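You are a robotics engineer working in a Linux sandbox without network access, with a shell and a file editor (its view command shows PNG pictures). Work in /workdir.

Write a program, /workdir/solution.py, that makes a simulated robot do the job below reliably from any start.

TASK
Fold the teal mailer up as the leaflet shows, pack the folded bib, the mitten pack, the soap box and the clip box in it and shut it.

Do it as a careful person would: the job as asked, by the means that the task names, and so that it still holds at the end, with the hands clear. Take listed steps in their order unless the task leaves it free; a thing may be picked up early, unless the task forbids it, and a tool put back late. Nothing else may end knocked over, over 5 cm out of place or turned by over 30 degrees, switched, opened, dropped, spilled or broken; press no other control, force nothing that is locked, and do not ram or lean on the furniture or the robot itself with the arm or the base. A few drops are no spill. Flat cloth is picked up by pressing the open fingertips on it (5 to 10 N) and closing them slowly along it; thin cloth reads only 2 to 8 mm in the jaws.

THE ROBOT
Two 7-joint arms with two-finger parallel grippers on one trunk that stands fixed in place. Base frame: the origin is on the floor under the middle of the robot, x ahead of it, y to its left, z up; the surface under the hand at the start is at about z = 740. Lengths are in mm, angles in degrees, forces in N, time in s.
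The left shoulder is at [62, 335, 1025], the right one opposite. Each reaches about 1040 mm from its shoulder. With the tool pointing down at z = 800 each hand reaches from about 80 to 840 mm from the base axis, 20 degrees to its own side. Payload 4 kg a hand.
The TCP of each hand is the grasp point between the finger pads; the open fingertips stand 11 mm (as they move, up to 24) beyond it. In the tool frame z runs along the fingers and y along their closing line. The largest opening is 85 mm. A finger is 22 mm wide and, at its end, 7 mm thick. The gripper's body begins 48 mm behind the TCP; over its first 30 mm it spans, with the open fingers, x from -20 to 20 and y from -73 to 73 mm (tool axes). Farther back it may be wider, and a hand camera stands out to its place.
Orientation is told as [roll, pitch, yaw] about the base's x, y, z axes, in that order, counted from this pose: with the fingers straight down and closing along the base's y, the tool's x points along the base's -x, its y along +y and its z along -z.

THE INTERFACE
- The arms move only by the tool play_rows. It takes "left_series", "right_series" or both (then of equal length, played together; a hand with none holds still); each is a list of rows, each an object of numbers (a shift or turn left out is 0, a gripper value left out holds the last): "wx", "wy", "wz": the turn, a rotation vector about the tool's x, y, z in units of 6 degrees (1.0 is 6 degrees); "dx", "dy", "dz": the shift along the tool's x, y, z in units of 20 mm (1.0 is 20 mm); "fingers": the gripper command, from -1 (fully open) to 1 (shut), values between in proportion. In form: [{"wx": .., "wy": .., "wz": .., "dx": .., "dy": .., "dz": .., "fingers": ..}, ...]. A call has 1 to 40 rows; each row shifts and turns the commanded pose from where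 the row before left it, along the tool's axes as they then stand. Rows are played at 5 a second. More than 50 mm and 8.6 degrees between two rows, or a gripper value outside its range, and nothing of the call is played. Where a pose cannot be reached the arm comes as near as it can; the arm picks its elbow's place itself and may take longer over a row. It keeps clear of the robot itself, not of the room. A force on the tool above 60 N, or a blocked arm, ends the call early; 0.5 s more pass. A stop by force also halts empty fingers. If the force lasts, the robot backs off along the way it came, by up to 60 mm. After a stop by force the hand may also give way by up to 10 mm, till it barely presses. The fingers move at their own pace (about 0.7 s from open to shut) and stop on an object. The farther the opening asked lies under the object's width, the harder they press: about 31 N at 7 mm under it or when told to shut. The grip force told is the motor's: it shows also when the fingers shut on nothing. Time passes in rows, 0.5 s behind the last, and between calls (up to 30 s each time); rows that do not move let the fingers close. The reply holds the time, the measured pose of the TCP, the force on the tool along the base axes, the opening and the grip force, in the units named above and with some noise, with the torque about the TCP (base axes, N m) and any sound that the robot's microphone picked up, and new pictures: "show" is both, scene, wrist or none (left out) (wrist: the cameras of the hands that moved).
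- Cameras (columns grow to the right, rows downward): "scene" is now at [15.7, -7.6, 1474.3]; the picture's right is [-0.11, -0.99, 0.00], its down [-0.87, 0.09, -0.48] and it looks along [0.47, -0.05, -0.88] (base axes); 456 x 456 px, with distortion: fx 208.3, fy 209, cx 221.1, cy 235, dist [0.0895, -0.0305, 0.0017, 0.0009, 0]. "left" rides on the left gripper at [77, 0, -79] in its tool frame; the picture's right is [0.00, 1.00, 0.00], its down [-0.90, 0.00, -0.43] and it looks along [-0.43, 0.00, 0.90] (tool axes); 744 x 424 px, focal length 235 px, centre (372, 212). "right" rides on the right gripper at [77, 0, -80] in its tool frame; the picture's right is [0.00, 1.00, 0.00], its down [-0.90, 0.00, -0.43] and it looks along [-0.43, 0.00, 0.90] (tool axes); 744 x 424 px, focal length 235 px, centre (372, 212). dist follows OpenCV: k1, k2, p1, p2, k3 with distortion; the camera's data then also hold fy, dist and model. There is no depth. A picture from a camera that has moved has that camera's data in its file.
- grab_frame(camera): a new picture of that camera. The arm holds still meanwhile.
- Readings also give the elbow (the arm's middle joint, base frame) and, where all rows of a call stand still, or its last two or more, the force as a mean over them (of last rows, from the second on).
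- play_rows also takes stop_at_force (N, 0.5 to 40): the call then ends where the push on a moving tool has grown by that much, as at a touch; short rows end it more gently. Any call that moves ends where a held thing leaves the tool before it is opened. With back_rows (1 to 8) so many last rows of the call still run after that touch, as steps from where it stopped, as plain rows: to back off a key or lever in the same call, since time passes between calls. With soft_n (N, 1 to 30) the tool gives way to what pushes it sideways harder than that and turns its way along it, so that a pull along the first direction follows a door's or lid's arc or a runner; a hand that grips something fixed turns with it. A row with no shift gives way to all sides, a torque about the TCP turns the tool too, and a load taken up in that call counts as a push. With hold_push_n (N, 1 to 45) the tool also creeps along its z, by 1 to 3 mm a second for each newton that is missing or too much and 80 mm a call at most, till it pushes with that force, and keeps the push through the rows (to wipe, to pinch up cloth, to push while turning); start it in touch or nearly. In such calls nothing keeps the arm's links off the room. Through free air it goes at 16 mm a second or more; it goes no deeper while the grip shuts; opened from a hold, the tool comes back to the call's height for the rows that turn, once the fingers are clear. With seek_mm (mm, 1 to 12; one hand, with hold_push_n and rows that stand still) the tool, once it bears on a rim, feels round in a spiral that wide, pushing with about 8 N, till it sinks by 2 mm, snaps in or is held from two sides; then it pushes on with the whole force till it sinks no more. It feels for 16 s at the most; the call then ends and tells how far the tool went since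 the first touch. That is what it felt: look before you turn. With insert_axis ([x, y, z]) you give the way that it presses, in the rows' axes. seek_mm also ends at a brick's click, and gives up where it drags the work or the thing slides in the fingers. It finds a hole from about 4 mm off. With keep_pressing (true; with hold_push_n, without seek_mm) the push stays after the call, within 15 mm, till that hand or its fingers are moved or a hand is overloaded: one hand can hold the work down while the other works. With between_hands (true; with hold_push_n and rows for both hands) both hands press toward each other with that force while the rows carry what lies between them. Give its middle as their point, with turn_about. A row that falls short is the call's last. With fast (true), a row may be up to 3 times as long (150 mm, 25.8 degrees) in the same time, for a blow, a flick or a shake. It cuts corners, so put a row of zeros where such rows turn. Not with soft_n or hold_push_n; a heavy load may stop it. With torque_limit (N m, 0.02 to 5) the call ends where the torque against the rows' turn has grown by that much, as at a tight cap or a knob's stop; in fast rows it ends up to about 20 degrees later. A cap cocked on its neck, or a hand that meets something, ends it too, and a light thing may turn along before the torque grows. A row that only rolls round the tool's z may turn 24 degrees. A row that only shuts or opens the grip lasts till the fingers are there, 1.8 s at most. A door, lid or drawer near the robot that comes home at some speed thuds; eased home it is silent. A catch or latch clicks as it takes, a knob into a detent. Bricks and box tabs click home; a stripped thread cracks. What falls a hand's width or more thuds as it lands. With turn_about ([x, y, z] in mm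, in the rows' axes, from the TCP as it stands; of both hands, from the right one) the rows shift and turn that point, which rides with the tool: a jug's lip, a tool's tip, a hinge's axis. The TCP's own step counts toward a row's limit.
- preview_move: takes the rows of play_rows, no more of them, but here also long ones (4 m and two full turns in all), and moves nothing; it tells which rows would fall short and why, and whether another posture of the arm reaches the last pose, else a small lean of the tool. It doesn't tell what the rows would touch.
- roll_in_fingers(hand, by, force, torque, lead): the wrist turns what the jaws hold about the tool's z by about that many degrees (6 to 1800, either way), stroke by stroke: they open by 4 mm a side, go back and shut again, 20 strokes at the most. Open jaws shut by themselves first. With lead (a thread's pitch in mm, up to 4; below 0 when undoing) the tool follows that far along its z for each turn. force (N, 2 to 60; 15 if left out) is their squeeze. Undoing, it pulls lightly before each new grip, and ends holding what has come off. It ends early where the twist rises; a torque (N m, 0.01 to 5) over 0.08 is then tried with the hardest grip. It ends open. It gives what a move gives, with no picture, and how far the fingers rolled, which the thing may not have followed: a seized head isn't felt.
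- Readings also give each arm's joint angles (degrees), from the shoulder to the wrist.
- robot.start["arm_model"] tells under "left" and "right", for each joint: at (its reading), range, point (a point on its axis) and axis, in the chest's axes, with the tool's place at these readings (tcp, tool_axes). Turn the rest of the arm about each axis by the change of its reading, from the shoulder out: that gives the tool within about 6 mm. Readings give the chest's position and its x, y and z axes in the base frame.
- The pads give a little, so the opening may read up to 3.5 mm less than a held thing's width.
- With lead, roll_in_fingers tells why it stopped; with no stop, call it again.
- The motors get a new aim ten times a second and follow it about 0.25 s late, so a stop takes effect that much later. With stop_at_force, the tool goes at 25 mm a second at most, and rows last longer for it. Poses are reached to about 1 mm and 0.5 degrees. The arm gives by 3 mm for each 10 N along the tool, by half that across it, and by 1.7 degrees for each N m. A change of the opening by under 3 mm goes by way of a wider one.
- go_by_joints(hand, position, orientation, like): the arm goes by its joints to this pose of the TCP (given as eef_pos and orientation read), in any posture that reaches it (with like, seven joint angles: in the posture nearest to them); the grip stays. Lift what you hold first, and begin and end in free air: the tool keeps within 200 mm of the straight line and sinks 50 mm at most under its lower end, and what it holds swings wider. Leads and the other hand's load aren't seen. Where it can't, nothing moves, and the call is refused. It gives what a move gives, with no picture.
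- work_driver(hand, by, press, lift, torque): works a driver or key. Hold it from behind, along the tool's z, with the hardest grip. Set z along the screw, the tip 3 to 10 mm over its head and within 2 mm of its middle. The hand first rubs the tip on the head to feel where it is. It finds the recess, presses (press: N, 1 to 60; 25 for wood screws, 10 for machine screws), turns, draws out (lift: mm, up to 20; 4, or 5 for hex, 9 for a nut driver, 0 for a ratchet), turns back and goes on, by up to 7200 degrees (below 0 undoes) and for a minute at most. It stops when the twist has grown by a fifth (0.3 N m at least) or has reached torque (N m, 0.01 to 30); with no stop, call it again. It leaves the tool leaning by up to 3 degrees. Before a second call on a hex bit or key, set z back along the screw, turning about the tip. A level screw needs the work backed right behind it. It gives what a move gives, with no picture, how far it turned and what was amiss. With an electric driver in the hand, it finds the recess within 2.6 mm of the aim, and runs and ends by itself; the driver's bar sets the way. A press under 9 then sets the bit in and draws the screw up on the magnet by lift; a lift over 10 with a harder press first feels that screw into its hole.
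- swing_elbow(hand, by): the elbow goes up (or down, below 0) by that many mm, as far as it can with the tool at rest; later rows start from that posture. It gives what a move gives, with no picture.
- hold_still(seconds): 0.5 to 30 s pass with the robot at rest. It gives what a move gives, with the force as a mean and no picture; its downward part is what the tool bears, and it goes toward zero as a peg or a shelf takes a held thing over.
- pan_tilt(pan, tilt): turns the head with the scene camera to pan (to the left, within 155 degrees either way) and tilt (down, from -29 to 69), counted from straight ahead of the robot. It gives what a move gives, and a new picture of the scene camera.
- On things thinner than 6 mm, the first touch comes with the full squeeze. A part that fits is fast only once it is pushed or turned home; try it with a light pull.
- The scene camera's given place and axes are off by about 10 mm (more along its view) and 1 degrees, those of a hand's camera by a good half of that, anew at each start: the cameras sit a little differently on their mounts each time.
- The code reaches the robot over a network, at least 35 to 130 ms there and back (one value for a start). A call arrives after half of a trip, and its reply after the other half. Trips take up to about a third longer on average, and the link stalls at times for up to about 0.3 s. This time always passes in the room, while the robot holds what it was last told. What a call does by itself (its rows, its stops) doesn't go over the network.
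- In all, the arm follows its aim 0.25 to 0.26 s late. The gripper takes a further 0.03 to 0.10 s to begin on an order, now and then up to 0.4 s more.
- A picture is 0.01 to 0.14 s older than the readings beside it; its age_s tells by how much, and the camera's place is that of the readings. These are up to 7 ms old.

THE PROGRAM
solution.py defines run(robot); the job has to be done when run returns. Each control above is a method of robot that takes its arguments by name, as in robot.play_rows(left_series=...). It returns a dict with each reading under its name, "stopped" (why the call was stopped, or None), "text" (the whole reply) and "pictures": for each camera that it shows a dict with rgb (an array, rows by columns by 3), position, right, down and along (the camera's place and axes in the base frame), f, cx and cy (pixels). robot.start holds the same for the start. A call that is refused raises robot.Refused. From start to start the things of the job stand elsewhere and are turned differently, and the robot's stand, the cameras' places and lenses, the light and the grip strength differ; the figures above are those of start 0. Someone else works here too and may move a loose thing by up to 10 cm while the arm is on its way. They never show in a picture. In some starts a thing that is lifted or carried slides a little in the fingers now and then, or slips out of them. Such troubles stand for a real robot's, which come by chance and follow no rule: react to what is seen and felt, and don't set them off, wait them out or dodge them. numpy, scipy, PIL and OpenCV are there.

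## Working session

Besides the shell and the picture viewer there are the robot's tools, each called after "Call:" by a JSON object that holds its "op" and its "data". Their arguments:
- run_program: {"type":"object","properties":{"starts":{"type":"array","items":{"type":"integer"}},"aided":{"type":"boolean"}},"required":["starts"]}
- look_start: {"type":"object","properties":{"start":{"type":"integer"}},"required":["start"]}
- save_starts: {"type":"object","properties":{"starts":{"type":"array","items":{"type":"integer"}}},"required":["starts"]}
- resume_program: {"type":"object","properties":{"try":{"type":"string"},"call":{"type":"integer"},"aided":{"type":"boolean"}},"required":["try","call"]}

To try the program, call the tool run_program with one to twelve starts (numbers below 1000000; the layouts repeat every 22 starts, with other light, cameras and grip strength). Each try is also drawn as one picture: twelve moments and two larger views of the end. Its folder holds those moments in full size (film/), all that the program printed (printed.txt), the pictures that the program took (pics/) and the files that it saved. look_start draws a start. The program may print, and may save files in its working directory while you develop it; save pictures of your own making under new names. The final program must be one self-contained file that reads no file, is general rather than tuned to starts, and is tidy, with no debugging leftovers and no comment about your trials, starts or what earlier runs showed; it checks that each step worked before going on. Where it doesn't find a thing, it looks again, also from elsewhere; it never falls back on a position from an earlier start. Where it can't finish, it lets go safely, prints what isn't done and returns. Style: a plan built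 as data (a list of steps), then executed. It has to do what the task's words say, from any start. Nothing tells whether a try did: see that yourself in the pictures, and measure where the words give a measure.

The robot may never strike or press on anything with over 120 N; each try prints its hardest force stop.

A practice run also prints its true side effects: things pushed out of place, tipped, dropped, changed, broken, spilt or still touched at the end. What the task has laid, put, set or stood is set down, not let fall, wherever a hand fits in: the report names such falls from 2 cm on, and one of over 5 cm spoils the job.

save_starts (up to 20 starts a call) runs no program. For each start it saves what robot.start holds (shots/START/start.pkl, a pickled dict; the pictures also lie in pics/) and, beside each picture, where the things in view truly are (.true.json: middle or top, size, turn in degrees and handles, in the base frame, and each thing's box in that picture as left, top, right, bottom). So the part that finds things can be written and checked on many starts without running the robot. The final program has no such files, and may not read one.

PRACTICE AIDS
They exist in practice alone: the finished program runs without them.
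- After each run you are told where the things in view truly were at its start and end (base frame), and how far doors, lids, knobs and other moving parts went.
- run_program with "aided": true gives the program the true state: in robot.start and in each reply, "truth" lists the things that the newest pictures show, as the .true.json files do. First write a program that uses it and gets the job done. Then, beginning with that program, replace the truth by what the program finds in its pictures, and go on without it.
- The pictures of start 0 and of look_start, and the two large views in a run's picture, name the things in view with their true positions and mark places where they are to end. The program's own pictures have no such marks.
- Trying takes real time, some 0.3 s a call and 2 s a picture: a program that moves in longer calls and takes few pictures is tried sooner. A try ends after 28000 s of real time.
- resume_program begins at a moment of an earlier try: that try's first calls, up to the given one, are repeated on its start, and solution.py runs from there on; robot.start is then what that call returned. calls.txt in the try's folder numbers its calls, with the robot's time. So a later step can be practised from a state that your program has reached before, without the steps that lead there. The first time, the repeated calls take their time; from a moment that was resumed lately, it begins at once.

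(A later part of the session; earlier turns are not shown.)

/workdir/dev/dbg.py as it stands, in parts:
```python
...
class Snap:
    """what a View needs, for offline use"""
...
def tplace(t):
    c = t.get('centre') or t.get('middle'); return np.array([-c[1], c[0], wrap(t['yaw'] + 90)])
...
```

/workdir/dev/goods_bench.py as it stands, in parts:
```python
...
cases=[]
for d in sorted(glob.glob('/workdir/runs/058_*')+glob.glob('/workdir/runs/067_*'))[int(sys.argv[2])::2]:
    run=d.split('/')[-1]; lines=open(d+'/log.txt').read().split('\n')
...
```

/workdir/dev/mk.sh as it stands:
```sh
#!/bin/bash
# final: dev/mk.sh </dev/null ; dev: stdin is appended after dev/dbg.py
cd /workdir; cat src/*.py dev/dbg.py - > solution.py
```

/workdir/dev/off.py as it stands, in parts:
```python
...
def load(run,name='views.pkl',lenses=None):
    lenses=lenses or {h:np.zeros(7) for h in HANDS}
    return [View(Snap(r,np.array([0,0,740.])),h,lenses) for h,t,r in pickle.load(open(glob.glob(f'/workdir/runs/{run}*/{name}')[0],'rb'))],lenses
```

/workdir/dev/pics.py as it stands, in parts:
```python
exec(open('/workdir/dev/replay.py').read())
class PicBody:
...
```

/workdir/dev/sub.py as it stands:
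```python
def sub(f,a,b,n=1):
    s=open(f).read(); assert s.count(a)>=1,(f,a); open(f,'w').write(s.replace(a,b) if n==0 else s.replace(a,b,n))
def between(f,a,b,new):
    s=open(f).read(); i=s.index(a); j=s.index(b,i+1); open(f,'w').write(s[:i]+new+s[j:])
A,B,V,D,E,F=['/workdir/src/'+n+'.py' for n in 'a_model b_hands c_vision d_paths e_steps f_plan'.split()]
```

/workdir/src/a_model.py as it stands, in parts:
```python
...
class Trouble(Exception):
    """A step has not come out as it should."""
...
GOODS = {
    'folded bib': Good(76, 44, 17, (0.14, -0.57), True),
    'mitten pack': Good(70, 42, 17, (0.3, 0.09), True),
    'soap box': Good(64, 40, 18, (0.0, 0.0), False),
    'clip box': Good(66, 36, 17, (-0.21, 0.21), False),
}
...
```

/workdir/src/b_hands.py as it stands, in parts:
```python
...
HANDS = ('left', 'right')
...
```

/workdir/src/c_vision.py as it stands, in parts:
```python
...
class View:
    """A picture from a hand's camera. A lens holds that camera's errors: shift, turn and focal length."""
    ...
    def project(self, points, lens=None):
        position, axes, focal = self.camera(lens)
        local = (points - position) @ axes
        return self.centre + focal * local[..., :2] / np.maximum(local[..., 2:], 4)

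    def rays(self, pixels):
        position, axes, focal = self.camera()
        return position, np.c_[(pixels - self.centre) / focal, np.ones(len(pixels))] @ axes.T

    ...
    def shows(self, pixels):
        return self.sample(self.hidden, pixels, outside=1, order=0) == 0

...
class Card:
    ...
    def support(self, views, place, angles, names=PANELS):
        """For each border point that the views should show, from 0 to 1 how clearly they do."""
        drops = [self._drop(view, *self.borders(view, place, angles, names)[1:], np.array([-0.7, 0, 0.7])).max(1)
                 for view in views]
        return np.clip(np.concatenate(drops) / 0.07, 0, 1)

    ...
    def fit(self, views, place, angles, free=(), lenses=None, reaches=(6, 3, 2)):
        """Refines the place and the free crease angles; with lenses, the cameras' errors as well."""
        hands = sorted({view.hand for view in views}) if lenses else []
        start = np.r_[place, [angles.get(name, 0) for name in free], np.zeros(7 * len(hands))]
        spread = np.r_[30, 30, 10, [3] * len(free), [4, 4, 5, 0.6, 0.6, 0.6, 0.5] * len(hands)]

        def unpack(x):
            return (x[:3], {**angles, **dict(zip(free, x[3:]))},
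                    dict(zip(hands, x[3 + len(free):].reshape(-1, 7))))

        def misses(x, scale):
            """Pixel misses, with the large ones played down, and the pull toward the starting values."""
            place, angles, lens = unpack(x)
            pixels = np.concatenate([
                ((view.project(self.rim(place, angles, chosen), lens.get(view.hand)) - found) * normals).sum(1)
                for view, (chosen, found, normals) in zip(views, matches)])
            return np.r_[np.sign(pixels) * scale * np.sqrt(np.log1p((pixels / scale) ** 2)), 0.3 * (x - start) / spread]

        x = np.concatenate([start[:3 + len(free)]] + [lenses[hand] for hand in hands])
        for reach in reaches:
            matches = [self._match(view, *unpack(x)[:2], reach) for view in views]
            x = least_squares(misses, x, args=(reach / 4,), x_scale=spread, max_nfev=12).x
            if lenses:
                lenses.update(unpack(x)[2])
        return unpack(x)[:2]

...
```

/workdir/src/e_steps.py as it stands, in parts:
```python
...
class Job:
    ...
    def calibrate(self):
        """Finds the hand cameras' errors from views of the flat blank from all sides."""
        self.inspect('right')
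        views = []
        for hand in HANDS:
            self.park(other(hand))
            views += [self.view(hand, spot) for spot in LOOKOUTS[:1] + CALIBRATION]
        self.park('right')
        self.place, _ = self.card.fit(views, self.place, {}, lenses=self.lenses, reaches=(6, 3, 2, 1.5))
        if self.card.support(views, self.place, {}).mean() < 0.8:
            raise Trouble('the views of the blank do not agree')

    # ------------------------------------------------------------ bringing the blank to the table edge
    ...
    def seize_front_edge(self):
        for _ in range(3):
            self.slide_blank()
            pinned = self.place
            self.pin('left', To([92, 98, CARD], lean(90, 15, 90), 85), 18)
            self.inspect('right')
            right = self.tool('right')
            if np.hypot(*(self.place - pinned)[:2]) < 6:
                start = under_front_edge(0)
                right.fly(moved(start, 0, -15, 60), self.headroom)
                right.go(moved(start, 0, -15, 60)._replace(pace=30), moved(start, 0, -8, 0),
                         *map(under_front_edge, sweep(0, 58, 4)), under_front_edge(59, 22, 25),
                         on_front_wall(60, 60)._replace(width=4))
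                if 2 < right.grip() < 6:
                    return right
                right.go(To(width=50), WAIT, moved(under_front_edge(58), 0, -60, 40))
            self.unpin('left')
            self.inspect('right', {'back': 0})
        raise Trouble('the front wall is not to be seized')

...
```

```bash
cd /workdir; cat dev/off.py dev/dbg.py; head -30 runs/067_start23/log.txt; ls runs/067_start23 | head -30
```

```text
import glob, json, sys, time
for f in sorted(glob.glob('/workdir/src/*.py')): exec(open(f).read())
exec(open('/workdir/dev/dbg.py').read())
from PIL import Image
def truth(start):
    T={}
    for f in glob.glob(f'/workdir/shots/{start%22}/pics/*.true.json'):
        d=json.load(open(f)); d=d['things'] if isinstance(d,dict) and 'things' in d else d
        for t in d: T[t['name']]=t
    return T
def load(run,name='views.pkl',lenses=None):
    lenses=lenses or {h:np.zeros(7) for h in HANDS}
    return [View(Snap(r,np.array([0,0,740.])),h,lenses) for h,t,r in pickle.load(open(glob.glob(f'/workdir/runs/{run}*/{name}')[0],'rb'))],lenses
import pickle, time, sys, traceback
np.set_printoptions(suppress=True, precision=1, linewidth=200)
ARM_MODEL={'left': {'at': [-0.33, 15.91, -32.97, 84.52, 8.66, 82.13, 147.18], 'range': [[-175.0, 175.0], [-126.0, 126.0], [-175.0, 175.0], [2.0, 145.0], [-175.0, 175.0], [-117.0, 117.0], [-175.0, 175.0]], 'point': [[60.0, 330.0, -128.4], [60.0, 335.4, 0.0], [117.6, 342.1, 202.3], [171.9, 337.0, 405.6], [342.1, 219.7, 378.0], [430.2, 162.7, 363.5], [430.1, 162.6, 196.0]], 'axis': [[0.0, 0.0, -1.0], [-0.0057, 1.0, 0.0], [0.2741, 0.0016, 0.9617], [0.5186, 0.8419, -0.1492], [0.8324, -0.537, -0.137], [0.5421, 0.8403, 0.0], [0.0, 0.0001, -1.0]], 'slides': [False, False, False, False, False, False, False], 'tcp': [430.1, 162.6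, 54.0], 'tool_axes': [[-1.0, 0.0001, 0.0], [0.0001, 1.0, 0.0001], [0.0, 0.0001, -1.0]]}, 'right': {'at': [-28.29, 29.45, -64.08, 83.18, 26.46, 83.59, 144.27], 'range': [[-175.0, 175.0], [-126.0, 126.0], [-175.0, 175.0], [2.0, 145.0], [-175.0, 175.0], [-117.0, 117.0], [-175.0, 175.0]], 'point': [[60.0, -330.0, -128.4], [57.5, -334.7, 0.0], [145.5, -389.4, 183.2], [233.5, -433.6, 369.2], [398.7, -308.0, 349.1], [484.2, -246.4, 337.5], [484.4, -246.2, 170.0]], 'axis': [[0.0, 0.0, 1.0], [0.474, 0.8805, 0.0], [-0.4329, 0.233, -0.8708], [-0.4825, 0.7561, 0.4422], [-0.8075, -0.5796, 0.11], [-0.5832, 0.8123, -0.0008], [-0.0018, -0.0003, 1.0]], 'slides': [False, False, False, False, False, False, False], 'tcp': [484.6, -246.2, 28.0], 'tool_axes': [[-1.0, 0.0011, -0.0018], [0.0011, 1.0, 0.0003], [0.0018, 0.0003, -1.0]]}}
class Snap:
    """what a View needs, for offline use"""
    def __init__(s, reading, origin): s.reading, s.origin = reading, origin
    def call(s, *a, **k): return s.reading
    measured, width, pose = Body.measured, Body.width, Body.pose
DEV = dict(n=0, last=0, job=None, log=None, shots=[], truth={})
def log(*a):
    if DEV['log']: print(*a, file=DEV['log'], flush=True)
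def ab(n):
    n = n.replace('wall top', 'top').replace('lid wing', 'wing').replace(' wall', '').replace(' flap', '')
    return n
def short(n): return ''.join(w[0] for w in n.split()).upper() if ' ' in n else n[:2].capitalize()
def tplace(t):
    c = t.get('centre') or t.get('middle'); return np.array([-c[1], c[0], wrap(t['yaw'] + 90)])
def instrument():
    call, fitted, view_init = Body.call, Job.fitted, View.__init__
    def logged(s, control, **a):
        try: r = call(s, control, **a)
        finally: DEV['n'] += 1
        if control != 'grab_frame':
            DEV['last'] = DEV['n']; job = DEV['job']
            h = a.get('hand') or ('left' if 'left_series' in a else 'right')
            if control != 'hold_still' and job:
                t = job.tool(h)
                extra = ' | '.join(l for l in r['text'].split('\n') if not re.match(r'(left_|right_|time_s|chest|head|left joints|right joints)', l))[:160]
                log(f"{DEV['n']} {r['time_s']:.0f}s {control[:4]} {h[0]} tip{t.tip} F{t.force} w{t.width} j7 {r[h+'_joint angles'][6]:.0f} oF{job.tool(other(h)).force} {extra}")
        else:
            DEV['truth'] = {t['name']: t for t in r.get('truth', [])}
            job = DEV['job']
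            keep = {k: v for k, v in r.items() if k != 'pictures'}; keep['pictures'] = {a['camera']: r['pictures'][a['camera']]}
            pickle.dump(dict(hand=a['camera'], reading=keep, origin=s.origin, place=job.place, angles=dict(job.angles), locked=set(job.locked), lenses=dict(job.lenses), goods=dict(job.goods)), open(f"v{DEV['n']:03d}.pkl", 'wb'))
        return r
    def logfit(s, views, place, expected):
        t0 = time.time(); ok = fitted(s, views, place, expected); T = DEV['truth']
        sup = s.card.support(views, s.place, s.angles)
        true = {ab(n[12:]): t['now'] for n, t in T.items() if 'now' in t}
        text = ' '.join(f"{short(n)}={s.angles.get(n,0):.0f}" + (f"/{true[n]:.0f}" if n in true else '') for n in PANELS
                        if (n in s.angles and n not in s.locked) or (n in true and abs(true[n] - s.angles.get(n, 0)) > 4))
        err = s.place - tplace(T['teal mailer']) if 'teal mailer' in T else ''
        log(f"   {DEV['n']} FIT {ok} sup {sup.mean() if len(sup) else 0:.2f}/{len(sup)} {s.place} err{err} t{T.get('teal mailer',{}).get('tilt','')} {text} ({time.time()-t0:.1f}s)")
        return ok
    Body.call, Job.fitted = logged, logfit
    global find_good
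    fg = find_good
    def logfind(views, name, *a):
        place, score = fg(views, name, *a); T = DEV['truth']
        err = ''
        if name in T and place is not None: err = place - tplace(T[name]); err[2] = wrap(err[2], 180)
        log(f"   {DEV['n']} GOOD {name} {place} {score:.2f} err{err}"); return place, score
    find_good = logfind
def dev_run(robot, last=None, state=None, plan=None):
    DEV['log'] = open('log.txt', 'w'); instrument(); t0 = time.time()
    robot.start.setdefault('arm_model', ARM_MODEL)
    job = Job(robot); first = 0
    if state:
        d = pickle.load(open(state, 'rb')); first = d['index']; DEV['n'] = DEV['last'] = d['last']
        job.__dict__.update(d['job']); job.body.__dict__.update(d['body'])
        job.grips = {h: To(*g) for h, g in job.grips.items()}
    DEV['job'] = job; plan = plan or PLAN
    for index, (what, step, *arguments) in list(enumerate(plan))[first:last]:
        J = {k: v for k, v in job.__dict__.items() if k not in ('body', 'card')}; J['grips'] = {h: tuple(g) for h, g in job.grips.items()}
        pickle.dump(dict(index=index, last=DEV['last'], job=J, body={k: getattr(job.body, k) for k in ('origin', 'aim', 'opening')}), open(f's{index:02d}.pkl', 'wb'))
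        log(f"STEP {index} {what} call {DEV['last']} real {time.time()-t0:.0f}s")
        try: step(job, *arguments)
        except Trouble as e:
            log('TROUBLE', e); print(index, what, 'TROUBLE', e); break
        except Exception:
            log(traceback.format_exc()); print(index, what, traceback.format_exc()[-600:]); break
    else:
        print('done', f'{time.time()-t0:.0f}s')
        if last is None and plan is PLAN: job.clear_hands()
def peek(job, text='', cam='scene', keys=None):
    r = job.body.robot.grab_frame(camera=cam); DEV['n'] += 1
    T = {ab(t['name'][12:]): t['now'] for t in r.get('truth', []) if 'now' in t and t['name'].startswith('teal')}
    P = [tplace(t) for t in r.get('truth', []) if t['name'] == 'teal mailer']
    log(f"   {DEV['n']} PEEK {text}", ' '.join(f'{short(n)}={a}' for n, a in T.items() if not keys or any(k in n for k in keys)), P[0] if P else '')
STEP 0 find the mailer and the goods call 0 real 0s
1 2s go_b l tip[230.6 477.5 309.7] F[ 0.7  0.1 -0.5] w85.3 j7 154 oF[-0.4  0.2 -0.1] 
2 2s play r tip[203.2 502.5 230.8] F[0.2 0.1 0.6] w85.0 j7 142 oF[ 0.3 -1.2 -0.1] 
3 4s go_b r tip[229.9 477.1 310.6] F[ 0.1  0.8 -0.5] w85.0 j7 154 oF[-0.4  0.5 -0.3] 
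6 7s go_b l tip[230.2 676.7 289.3] F[ 0.8 -0.6  0.2] w85.3 j7 156 oF[ 0.5 -0.6 -0.1] 
7 10s go_b r tip[229.3 676.8 289.7] F[ 0.5 -0.   0.2] w85.0 j7 156 oF[ 1.  -0.1 -0.5] 
   9 GOOD folded bib [-318.9  771.8  161.3] 0.69 err[ 2.1 -5.2  0.3]
   9 GOOD mitten pack [-373.   554.1   39.7] 0.70 err[ 1.  -1.9  0.7]
   9 GOOD soap box [261.6 561.1  61.4] 0.43 err[ 1.6 -2.9  0.4]
   9 GOOD clip box [345.1 555.4  67.1] 0.81 err[ 0.1 -2.6  0.1]
STEP 1 set aside goods that lie in the way call 7 real 267s
STEP 2 slide the blank to the table edge call 7 real 273s
10 45s go_b r tip[262.6  78.6 289.6] F[-0.1  0.4  0.5] w85.0 j7 77 oF[-0.   0.3  0.5] 
11 47s go_b l tip[  1.5  20.6 149.4] F[ 0.5 -0.2  0.1] w85.3 j7 136 oF[ 0.7 -0.6  0.4] 
12 49s play l tip[ 0.7 22.4 17.3] F[0.3 0.  0.4] w85.3 j7 132 oF[-0.  -0.5  0. ] 
13 52s play l tip[ 2.3 21.7  2.7] F[ 0.5 -0.6  1.7] w85.3 j7 132 oF[-0.8 -0.7  1. ] stopped in row 11 (left hand): the force on the tool changed by as much as was asked; the commanded pose now lies on the row's line, as far along as the tool go
14 53s play l tip[ 2.5 22.5  2.5] F[-1.2 -3.1  9.7] w85.5 j7 132 oF[-0.6  0.5 -0.5] 
15 59s play l tip[ -13.4 -119.9    2.2] F[0.9 3.2 9.9] w86.2 j7 120 oF[-0.   0.4 -0.1] 
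16 62s play l tip[ -16.  -119.9  225.6] F[0.8 0.5 0.1] w85.1 j7 128 oF[ 0.2 -0.4 -0.4] 
   17 FIT True sup 0.98/725 [-38.5 482.5 -38.1] err[-0.5 -2.5 -0.1] t0  (2.3s)
18 65s go_b l tip[134.    9.6 149.3] F[-0.  -0.5  0.5] w85.1 j7 100 oF[ 0.4 -0.1  0. ] 
19 66s play l tip[133.4  12.   17.2] F[ 0.2  0.7 -0.1] w85.1 j7 96 oF[ 0.4 -1.   0.7] 
20 69s play l tip[133.8  10.5   2.7] F[1.3 1.2 1. ] w85.1 j7 96 oF[-0.8 -0.3 -0.8] stopped in row 11 (left hand): the force on the tool changed by as much as was asked; the commanded pose now lies on the row's line, as far along as the tool go
21 71s play l tip[133.6  10.6   2.6] F[ 0.5 -1.5  9.8] w85.7 j7 96 oF[0.9 0.7 0.2] 
22 74s play l tip[123.1 -48.6   2.2] F[-0.1  2.4  9.6] w87.0 j7 73 oF[-0.2  0.3  0.1] 
23 76s play l tip[125.5 -46.6 227. ] F[-0.5  0.2  0.3] w85.4 j7 78 oF[-0.8 -0.4  0.2] 
   24 FIT True sup 0.99/445 [-38.9 479.4 -18.1] err[ 1.1 -1.6 -0.1] t0  (0.9s)
25 80s go_b l tip[ -2.5  -5.4 150. ] F[ 0.3  1.  -0.1] w85.4 j7 125 oF[ 1.  -0.4  0.6] 
26 82s play l tip[-1.2 -4.6 15.6] F[ 0.5 -0.4  0.2] w85.4 j7 119 oF[-0.   0.7  0. ] 
27 84s play l tip[-1.7 -5.   2.5] F[ 0.  -0.6  0. ] w85.4 j7 118 oF[-0.5  0.   0.2] stopped in row 10 (left hand): the force on the tool changed by as much as was asked; the commanded pose now lies on the row's line, as far along as the tool go
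calls.txt
film
film.png
log.txt
pics
printed.txt
s00.pkl
s01.pkl
s02.pkl
s03.pkl
s04.pkl
s05.pkl
s06.pkl
s07.pkl
s08.pkl
s09.pkl
s10.pkl
s11.pkl
s12.pkl
s13.pkl
s14.pkl
s15.pkl
s16.pkl
s17.pkl
s18.pkl
s19.pkl
s20.pkl
s21.pkl
s22.pkl
s23.pkl
```

```bash
cd /workdir; cat > dev/lens_bench.py <<'P'
exec(open('/workdir/dev/replay.py').read())
import os, inspect as _i
src=open('/workdir/src/c_vision.py').read()
runs=[d for d in sorted(glob.glob('/workdir/runs/058_*')+glob.glob('/workdir/runs/067_*')) if os.path.exists(d+'/s04.pkl')][int(sys.argv[1])::2]
for d in runs:
    fs=sorted(glob.glob(d+'/v*.pkl'))[:4]
    L=[pickle.load(open(f,'rb')) for f in fs]
    cal=pickle.load(open(d+'/s04.pkl','rb'))['job']['lenses']
    T={t['name']:t for x in L for t in x['reading'].get('truth',[])}
    tp=tplace(T['teal mailer']); out=[]
    for w in (0.3,1,2,4,100):
        ns=dict(globals()); exec(src.replace('0.3 * (x - start) / spread',f'np.r_[[0.3]*3,[{w}]*(len(x)-3)] * (x - start) / spread'),ns)
        lenses={h:np.zeros(7) for h in HANDS}
        views=[View(Snap(x['reading'],x['origin']),x['hand'],lenses) for x in L]
        card=ns['Card']()
        p,_=card.fit(views,tp+[2,-2,0.7],{},lenses=lenses,reaches=(8,4,2))
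        errs=[]
        for v in views:
            for n in GOODS:
                if n not in T: continue
                q=np.r_[tplace(T[n])[:2],17]; px=v.project(q,cal[v.hand])
                if not v.shows(px[None])[0]: continue
                s,r=v.rays(px[None]); errs.append(np.linalg.norm((s+r[0]*(17-s[2])/r[0,2]-q)[:2]))
        out.append(f'{np.hypot(*(p-tp)[:2]):4.1f}/{np.mean(errs):4.1f}/{np.max(errs):4.1f}/s{card.support(views,p,{}).mean():.2f}')
    print(d[-11:],' | '.join(out),np.round(cal['left'],1),flush=True)
P
(python dev/lens_bench.py 0 > /tmp/l0 & python dev/lens_bench.py 1 > /tmp/l1; wait); cat /tmp/l0 /tmp/l1
```

```text
Still running in the background as job /tmp/bash_jobs.1000/eccd42ad4324 (pid 10443).
```

```bash
cat /tmp/l0 /tmp/l1; uptime; nproc; top -bn1 | head -12
```

```text
/058_start0  2.9/ 3.0/ 5.2/s0.97 |  1.7/ 1.9/ 3.8/s0.97 |  1.9/ 2.1/ 4.2/s0.97 |  2.3/ 2.8/ 5.7/s0.97 |  2.4/ 7.2/13.9/s0.75 [ -2.9  -0.5 -13.    0.    0.5  -0.2  -0.6]
058_start13 11.4/11.1/12.4/s0.98 |  5.6/ 5.0/ 6.4/s0.98 |  4.8/ 4.2/ 5.5/s0.98 |  3.8/ 3.2/ 4.1/s0.98 |  5.7/10.2/21.5/s0.53 [-2.3 -5.8 -6.5 -0.4  0.1 -0.6 -0.3]
058_start15  8.0/ 7.4/ 8.0/s0.98 |  7.9/ 7.3/ 8.0/s0.98 |  7.7/ 7.1/ 7.8/s0.98 |  7.9/ 7.3/ 8.0/s0.98 |  9.9/11.2/16.8/s0.69 [ 0.2  8.3  3.7 -0.2 -0.  -0.  -0.5]
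058_start17 12.5/11.8/13.1/s0.96 |  8.3/ 7.8/ 9.2/s0.96 |  8.1/ 7.7/ 9.3/s0.97 |  8.2/ 8.0/10.0/s0.97 |  2.6/ 9.5/32.0/s0.61 [10.3 -6.5  4.3 -0.1  0.3  0.5 -0.4]
/058_start2  6.3/ 6.9/ 8.1/s0.98 |  2.4/ 2.7/ 4.6/s0.98 |  2.3/ 2.4/ 4.7/s0.98 |  3.4/ 3.8/ 6.8/s0.98 |  1.2/13.9/26.9/s0.58 [-2.2 -1.8 -4.4 -0.9  0.1  0.4 -0.5]
/058_start8  6.9/ 7.9/ 9.5/s0.97 |  2.2/ 3.3/ 4.8/s0.97 |  2.1/ 3.2/ 4.5/s0.97 |  2.4/ 3.5/ 4.6/s0.97 |  0.6/ 8.1/17.8/s0.76 [-1.2 -1.7  7.3  0.5  0.1 -0.4 -0.3]
067_start23  2.3/ 2.7/ 4.6/s0.97 |  1.4/ 2.0/ 3.9/s0.97 |  2.3/ 2.6/ 4.9/s0.97 |  2.6/ 3.2/ 5.3/s0.97 |  4.0/ 6.1/15.1/s0.94 [-2.3 -4.9  4.3 -0.4 -0.1 -0.4 -0.3]
067_start26  1.1/ 2.3/ 3.7/s0.98 |  2.1/ 2.8/ 5.3/s0.98 |  2.8/ 3.5/ 6.4/s0.98 |  3.3/ 4.7/ 7.9/s0.98 |  7.4/ 8.8/15.1/s0.83 [-3.6  0.6 -0.6 -0.2  0.2  1.  -0.3]
058_start12  6.8/ 8.2/ 9.0/s0.99 |  3.7/ 5.1/ 5.8/s0.98 |  3.5/ 4.9/ 5.6/s0.98 |  3.5/ 5.0/ 6.0/s0.98 |  3.9/ 7.0/12.1/s0.65 [ -1.5  -4.1 -15.6  -0.2   0.4   0.2  -0.2]
058_start14  1.1/ 1.1/ 2.6/s0.99 |  0.4/ 1.2/ 3.1/s0.99 |  0.4/ 1.5/ 3.6/s0.99 |  0.4/ 1.7/ 3.7/s0.99 |  4.3/ 5.2/ 8.0/s0.97 [-2.2  0.7 -3.5 -0.3  0.6 -0.1 -0.6]
058_start16  4.0/ 4.0/ 6.5/s0.98 |  1.9/ 1.9/ 2.6/s0.98 |  2.1/ 2.2/ 3.1/s0.98 |  2.6/ 2.8/ 3.5/s0.98 |  8.6/ 8.2/12.6/s0.68 [-1.4  1.2  4.5 -0.5  0.1 -0.5 -0.4]
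058_start19  2.7/ 4.0/ 5.0/s0.98 |  2.2/ 3.4/ 4.5/s0.98 |  2.2/ 3.4/ 4.6/s0.98 |  2.6/ 4.0/ 5.3/s0.98 |  2.7/ 5.3/ 9.1/s0.89 [ 2.5  2.  -5.6 -0.2  0.2 -0.  -0.2]
058_start20  5.3/ 5.3/ 6.0/s0.98 |  3.6/ 3.6/ 4.7/s0.98 |  3.8/ 3.7/ 5.0/s0.98 |  3.8/ 3.8/ 4.9/s0.98 |  3.3/ 4.4/ 8.9/s0.93 [ 0.4 -1.  -5.7  0.3  0.3 -0.3 -0.7]
/058_start9  6.1/ 5.9/ 7.5/s0.97 |  6.7/ 6.6/ 8.2/s0.97 |  6.9/ 6.7/ 8.0/s0.97 |  7.2/ 6.8/ 7.7/s0.97 |  4.1/ 8.8/21.1/s0.75 [ -5.2   0.8 -11.7  -0.2   0.1  -0.5  -0.3]
067_start24  1.8/ 2.8/ 4.4/s0.98 |  2.7/ 3.1/ 5.3/s0.98 |  2.8/ 3.2/ 4.9/s0.98 |  2.4/ 2.7/ 5.1/s0.98 |  1.8/ 7.1/19.2/s0.71 [ 1.9 -2.   5.1 -0.1 -0.3 -0.   0.2]
067_start27  0.7/ 1.4/ 2.5/s0.99 |  3.7/ 5.4/ 6.8/s0.99 |  4.6/ 6.3/ 7.9/s0.99 |  5.1/ 6.9/ 8.7/s0.99 |  4.4/ 9.5/15.8/s0.78 [ 5.   1.  -7.   0.   0.  -0.8 -0.5]
067_start29  4.0/ 4.0/ 5.4/s0.99 |  1.9/ 1.7/ 2.4/s0.99 |  1.3/ 1.2/ 1.6/s0.99 |  1.5/ 1.7/ 2.5/s0.99 |  7.9/ 8.3/14.5/s0.58 [ 0.6  5.5  5.8  0.3 -0.3 -0.6 -0.1]
 05:07:41 up 11:53,  0 users,  load average: 2.60, 2.45, 2.23
2
top - 05:07:42 up 11:53,  0 users,  load average: 2.60, 2.45, 2.23
Tasks: 76 total, 3 running, 73 sleep, 0 d-sleep, 0 stopped, 0 zombie
%Cpu(s): 70.9 us,  3.6 sy,  0.0 ni,  0.0 id,  0.0 wa,  0.0 hi,  0.0 si, 25.5 st 
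MiB Mem :   3987.3 total,   1245.2 free,   2628.1 used,    350.1 buff/cache     
MiB Swap:      0.0 total,      0.0 free,      0.0 used.   1359.1 avail Mem 

  PID USER      PR  NI    VIRT    RES    SHR S  %CPU  %MEM     TIME+ COMMAND
10448 agent     20   0 1700216   1.2g  56116 R  85.2  31.0   7:20.01 python3.13
10447 agent     20   0 1603076   1.1g  56080 R  56.8  28.6   7:18.42 python3.13
  440 root      20   0   36740  19364   5536 S   4.1   0.5   7:04.77 python3.13
    1 root      10 -10   68936  14316   9904 S   0.0   0.4   4:16.12 process_a+
    2 root      20   0       0      0      0 S   0.0   0.0   0:00.01 kthreadd
```

```bash
cd /workdir; kill -- -$(cat /tmp/bash_jobs.1000/eccd42ad4324/pid) 2>/dev/null; python - <<'P'
exec(open('dev/sub.py').read())
sub(V,"spread = np.r_[30, 30, 10, [3] * len(free), [4, 4, 5, 0.6, 0.6, 0.6, 0.5] * len(hands)]","spread = np.r_[100, 100, 33, [10] * len(free), [4, 4, 5, 0.6, 0.6, 0.6, 0.5] * len(hands)]")
sub(V,"np.sqrt(np.log1p((pixels / scale) ** 2)), 0.3 * (x - start) / spread]","np.sqrt(np.log1p((pixels / scale) ** 2)), (x - start) / spread]")
sub(E,"""        self.place, _ = self.card.fit(views, self.place, {}, lenses=self.lenses, reaches=(6, 3, 2, 1.5))
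        if self.card.support(views, self.place, {}).mean() < 0.8:
            raise Trouble('the views of the blank do not agree')
""","""        for _ in range(3):
            self.place, _ = self.card.fit(views, self.place, {}, lenses=self.lenses, reaches=(10, 6, 3, 2, 1.5))
            if self.card.support(views, self.place, {}).mean() > 0.85:
                return
        raise Trouble('the views of the blank do not agree')
""")
P
grep -n "x_scale" src/c_vision.py; cat runs/068_start63/printed.txt; awk 'NR>=170' runs/068_start63/calls.txt | cut -c1-220 | head -120; ls runs/068_start63/pics | tail -12
```

```text
190:            x = least_squares(misses, x, args=(reach / 4,), x_scale=spread, max_nfev=12).x
Could not roll the left side wall in: the left side wall does not lock.
Not done: roll the left side wall in; pass the front wall to the left hand; roll the right side wall in; let go of the front wall; pack the folded bib; pack the mitten pack; pack the soap box; pack the clip box; hold the front wall; fold the left wing in; let go of the front wall; hold the front wall; fold the right wing in; bend the tuck flap; let go of the front wall; shut the lid
170 697.0 s go_by_joints
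171 697.0 s grab_frame
172 703.3 s play_rows
173 718.4 s go_by_joints
174 721.0 s play_rows
175 722.2 s play_rows
176 723.0 s play_rows
177 724.2 s play_rows
178 725.8 s play_rows
179 727.2 s play_rows
180 729.0 s play_rows
181 730.0 s play_rows
182 745.0 s go_by_joints
183 745.1 s grab_frame
184 750.6 s play_rows
185 753.8 s go_by_joints
186 757.5 s play_rows
187 762.1 s play_rows
188 765.0 s play_rows
189 772.1 s play_rows
190 773.7 s play_rows
191 775.3 s play_rows
192 778.6 s go_by_joints
193 778.7 s grab_frame
194 786.0 s play_rows
195 790.6 s go_by_joints
196 796.5 s play_rows
197 797.5 s play_rows
198 799.1 s play_rows
199 803.9 s go_by_joints
200 804.0 s grab_frame
201 809.0 s play_rows
202 811.4 s go_by_joints
203 820.1 s play_rows
204 822.0 s play_rows
205 825.1 s play_rows
206 826.3 s play_rows
207 827.3 s play_rows
208 828.5 s play_rows
209 830.9 s play_rows
210 835.3 s play_rows
211 836.2 s play_rows
212 839.1 s play_rows
213 840.3 s play_rows
214 842.3 s play_rows
215 844.4 s play_rows
216 846.7 s go_by_joints
217 846.7 s grab_frame
218 850.4 s go_by_joints
219 859.0 s play_rows
220 860.7 s play_rows
221 863.9 s play_rows
222 864.9 s play_rows
223 866.1 s play_rows
224 868.6 s play_rows
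225 873.4 s play_rows
226 874.2 s play_rows
227 877.3 s play_rows
228 878.5 s play_rows
229 880.3 s play_rows
230 882.6 s play_rows
231 884.8 s go_by_joints
232 884.9 s grab_frame
233 888.5 s go_by_joints
234 897.2 s play_rows
235 898.4 s play_rows
236 901.6 s play_rows
237 902.6 s play_rows
238 903.8 s play_rows
239 906.2 s play_rows
240 910.7 s play_rows
241 911.5 s play_rows
242 914.5 s play_rows
243 915.7 s play_rows
244 917.7 s play_rows
245 919.3 s play_rows
246 921.4 s go_by_joints
247 921.5 s grab_frame
248 923.2 s play_rows
249 925.6 s play_rows
250 929.7 s go_by_joints
251 931.7 s play_rows
252 933.1 s play_rows
253 944.8 s go_by_joints
222_left.json
222_left.png
233_left.json
233_left.png
240_left.json
240_left.png
258_left.json
258_left.png
274_left.json
274_left.png
290_left.json
290_left.png
```

```bash
cd /workdir; cat dev/exp2.py; python - <<'P'
from PIL import Image
fs=['233','240','258','274','290']
ims=[Image.open(f'runs/068_start63/pics/{f}_left.png').convert('RGB').crop((200,40,620,400)).resize((630,540),Image.LANCZOS) for f in fs[1:]]
W=Image.new('RGB',(1260,1080))
for i,im in enumerate(ims): W.paste(im,((i%2)*630,(i//2)*540))
W.save('/tmp/a.png')
P
grep -A22 "^STEP 14" runs/067_start23/log.txt | cut -c1-200
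```

```text
"""python dev/exp2.py FILE RUN:STEP:FUNC ... : one solution that picks its experiment by the start's time"""
import sys,glob,base64,zlib,re,subprocess
code=open(sys.argv[1]).read(); table={}
for a in sys.argv[2:]:
    run,step,fn=a.split(':'); d=sorted(glob.glob(f'/workdir/runs/{run}*'))[0]; L=open(d+'/log.txt').read()
    call=int(re.search(rf'^STEP {step} .* call (\d+)',L,re.M)[1])
    t=float(re.search(rf'^{call} (\d+)s',L,re.M)[1]) if re.search(rf'^{call} (\d+)s',L,re.M) else float(re.findall(r'^\d+ (\d+)s',L[:L.index(f'STEP {step} ')],re.M)[-1])
    table[t]=(int(step),fn,base64.b64encode(zlib.compress(open(f'{d}/s{int(step):02d}.pkl','rb').read())))
    print(d,call,t)
code+=f'''
def run(robot):
    import base64,zlib
    table={table!r}
    step,fn,state=table[min(table,key=lambda t:abs(t-robot.start['time_s']))]
    open('in.pkl','wb').write(zlib.decompress(base64.b64decode(state)))
    dev_run(robot,None,'in.pkl',PLAN[:step]+[('test',globals()[fn])] if fn else PLAN[:])
'''
subprocess.run('/workdir/dev/mk.sh',input=code.encode(),cwd='/workdir')
import runpy; runpy.run_path('/workdir/solution.py')
STEP 14 roll the left side wall in call 189 real 1197s
191 767s play l tip[171.4  35.  290.1] F[0.3 0.2 0. ] w0.0 j7 151 oF[ 1.3 -0.1  2.9] 
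192 771s go_b l tip[199.9 162.2 279.7] F[ 0.6 -0.4  0. ] w0.0 j7 75 oF[ 0.9 -0.4  3.6] 
193 778s play l tip[231.4 115.2 237.5] F[ 0.2 -0.6  0. ] w0.0 j7 77 oF[-0.4 -0.3  3. ] 
194 779s play l tip[231.  113.8 279.9] F[ 0.3 -0.1 -0.5] w0.0 j7 75 oF[-0.1 -0.3  3. ] 
195 780s play l tip[230.5 114.4 279.1] F[ 0.5 -0.5  0.1] w84.4 j7 75 oF[-1.1 -0.8  3.6] 
196 785s go_b l tip[169.4  36.8 290.1] F[ 0.7  0.1 -0.1] w85.3 j7 151 oF[-0.3  0.6  2.8] 
   197 FIT True sup 0.95/497 [-37.1 513.1   0.7] err[-0.1  1.1  0.7] t0 Fr=89/90 Ba=92/91 RFE=92/91 RBE=91/90 RO=34/41 LFE=93/91 LBE=89 LO=43 (8.9s)
198 790s play l tip[168.3  37.1 290.8] F[-0.2 -0.1 -0.4] w50.0 j7 151 oF[0.7 0.2 3.2] 
199 792s go_b l tip[254.4  -0.4 289.1] F[-0.6  0.2  0. ] w50.0 j7 160 oF[-0.9  0.   3.8] 
200 800s play l tip[88.6  0.5 18.1] F[-0.8 -1.6  1. ] w36.6 j7 131 oF[-1.4 -0.8  3.4] 
201 801s play l tip[92.2  0.9 14.2] F[-1.8  0.2  1.3] w29.1 j7 131 oF[-1.   0.   2.7] 
202 805s play l tip[101.5  -1.7  11.6] F[-1.6  0.5 -0.2] w10.4 j7 131 oF[-1.5  0.7  0.7] heard: click, click | stopped in row 13 (left hand): the held thing left the tool; the commanded pose is now th
203 807s play l tip[100.6  -0.5  14.3] F[-1.2 -0.5 -0.6] w10.4 j7 131 oF[-0.9  0.7  0.4] 
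204 808s play l tip[100.3  -0.3  13.9] F[ 1.1 -0.3 -0.2] w9.6 j7 131 oF[0.1 0.3 0. ] 
205 809s play l tip[100.5  -0.4  13.8] F[0.9 0.7 0.8] w9.6 j7 131 oF[ 1.9 -0.  -0.8] 
206 811s play l tip[100.2   0.4  13.4] F[ 0.5 -2.1  7.4] w9.6 j7 131 oF[0.5 1.3 0.6] 
207 816s play l tip[100.8  -0.1  85.5] F[0.3 0.6 0.1] w0.0 j7 134 oF[-0.2 -0.2  1. ] 
208 816s play l tip[101.1  -0.3  74.1] F[ 0.8 -0.3 -0.3] w0.0 j7 133 oF[-0.4  0.9  0.9] 
209 819s play l tip[100.5  -0.2  65.5] F[ 1.1 -0.4  2.7] w0.0 j7 133 oF[ 0.2 -0.9  0.8] stopped in row 12 (left hand): the force on the tool changed by as much as was asked; the commanded pose now lie
210 820s play l tip[100.6  -0.8 128.6] F[0.8 0.7 0. ] w0.0 j7 136 oF[ 0.1 -0.  -0.3] 
211 822s play l tip[100.   -2.2 286.1] F[0.1 0.3 0.3] w0.0 j7 141 oF[-0.3  0.1  0.3] 
212 824s play l tip[ 99.6  -2.5 286.9] F[ 0.2 -0.1  0.8] w85.3 j7 141 oF[ 0.3 -0.3  0.5] 
```

View /tmp/a.png

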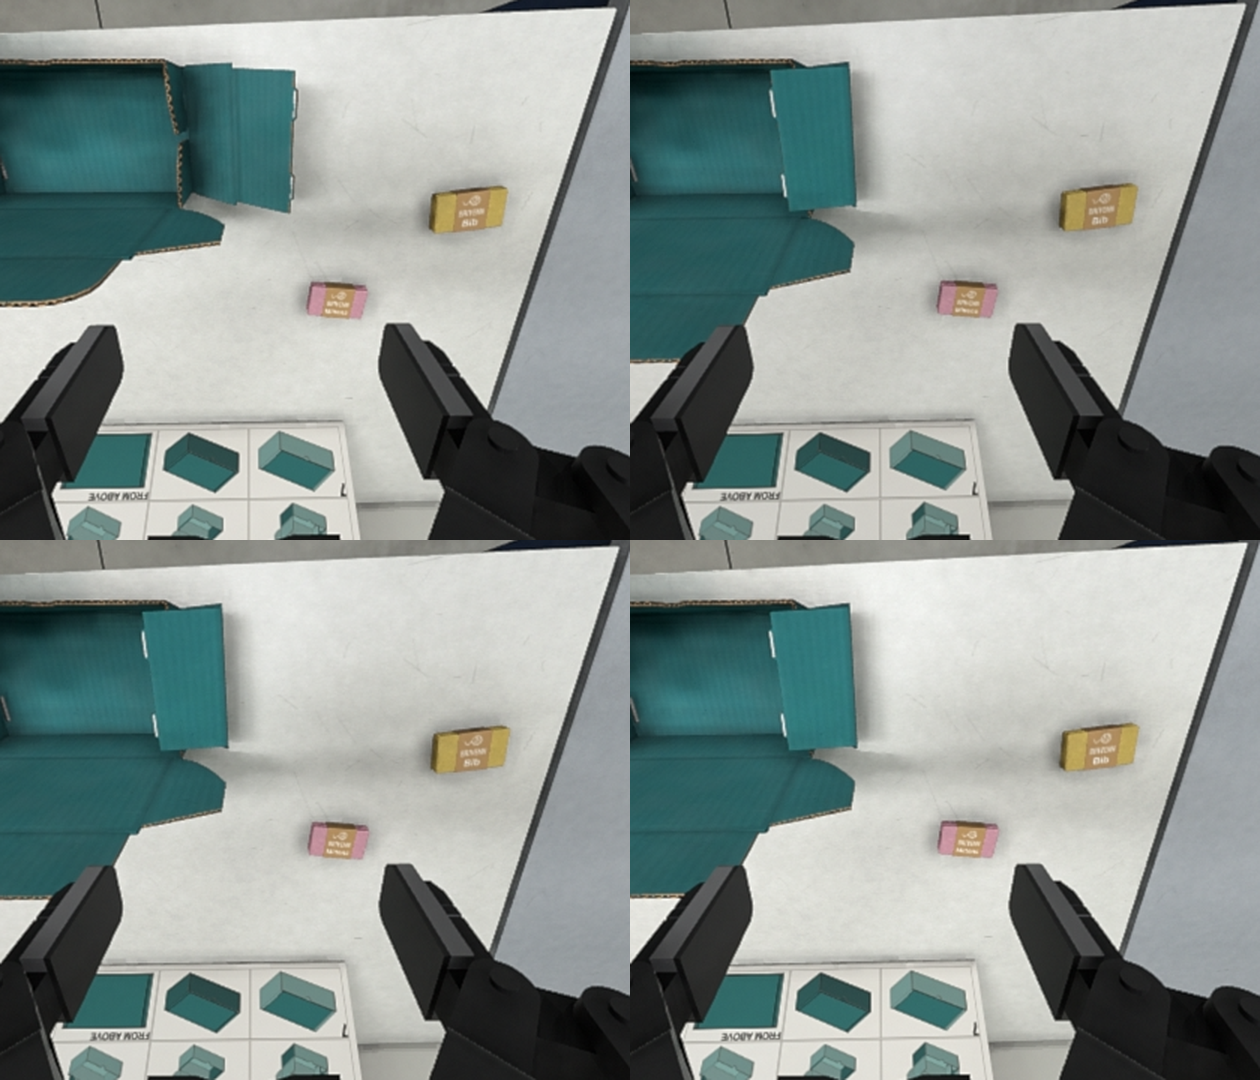

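```bash
cd /workdir; ls runs/068_start63/pics/*.png | xargs -n1 basename | tr '\n' ' '; ls runs/068_start63/; cat dev/mk.sh; ls /tmp/*.py /tmp/*.pkl 2>/dev/null | head -30; grep grab runs/068_start63/calls.txt | tr '\n' ' '
```

```text
000_left.png 000_right.png 000_scene.png 003_left.png 004_right.png 008_left.png 009_right.png 021_left.png 032_left.png 042_left.png 052_left.png 055_right.png 059_left.png 061_left.png 064_left.png 067_left.png 071_right.png 073_right.png 076_right.png 079_right.png 089_right.png 115_right.png 127_right.png 150_left.png 162_left.png 175_right.png 187_right.png 198_right.png 209_right.png 222_left.png 233_left.png 240_left.png 258_left.png 274_left.png 290_left.png calls.txt
film
film.png
pics
printed.txt
solution.py
#!/bin/bash
# final: dev/mk.sh </dev/null ; dev: stdin is appended after dev/dbg.py
cd /workdir; cat src/*.py dev/dbg.py - > solution.py
/tmp/a.py
/tmp/bench_new_0.pkl
/tmp/bench_new_1.pkl
/tmp/bench_old_0.pkl
/tmp/bench_old_1.pkl
/tmp/c_vision_old.py
/tmp/e1.py
/tmp/p.py
/tmp/run.py
/tmp/t.py
3 3.6 s grab_frame 4 3.8 s grab_frame 7 10.5 s grab_frame 8 10.7 s grab_frame 17 62.2 s grab_frame 25 79.1 s grab_frame 33 93.9 s grab_frame 41 110.1 s grab_frame 43 115.1 s grab_frame 46 122.0 s grab_frame 48 126.7 s grab_frame 50 133.7 s grab_frame 52 143.8 s grab_frame 55 151.7 s grab_frame 57 156.3 s grab_frame 59 162.6 s grab_frame 61 172.0 s grab_frame 69 211.5 s grab_frame 91 281.4 s grab_frame 100 383.9 s grab_frame 119 470.9 s grab_frame 129 519.6 s grab_frame 141 566.5 s grab_frame 151 614.3 s grab_frame 161 662.9 s grab_frame 171 697.0 s grab_frame 183 745.1 s grab_frame 193 778.7 s grab_frame 200 804.0 s grab_frame 217 846.7 s grab_frame 232 884.9 s grab_frame 247 921.5 s grab_frame 
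```

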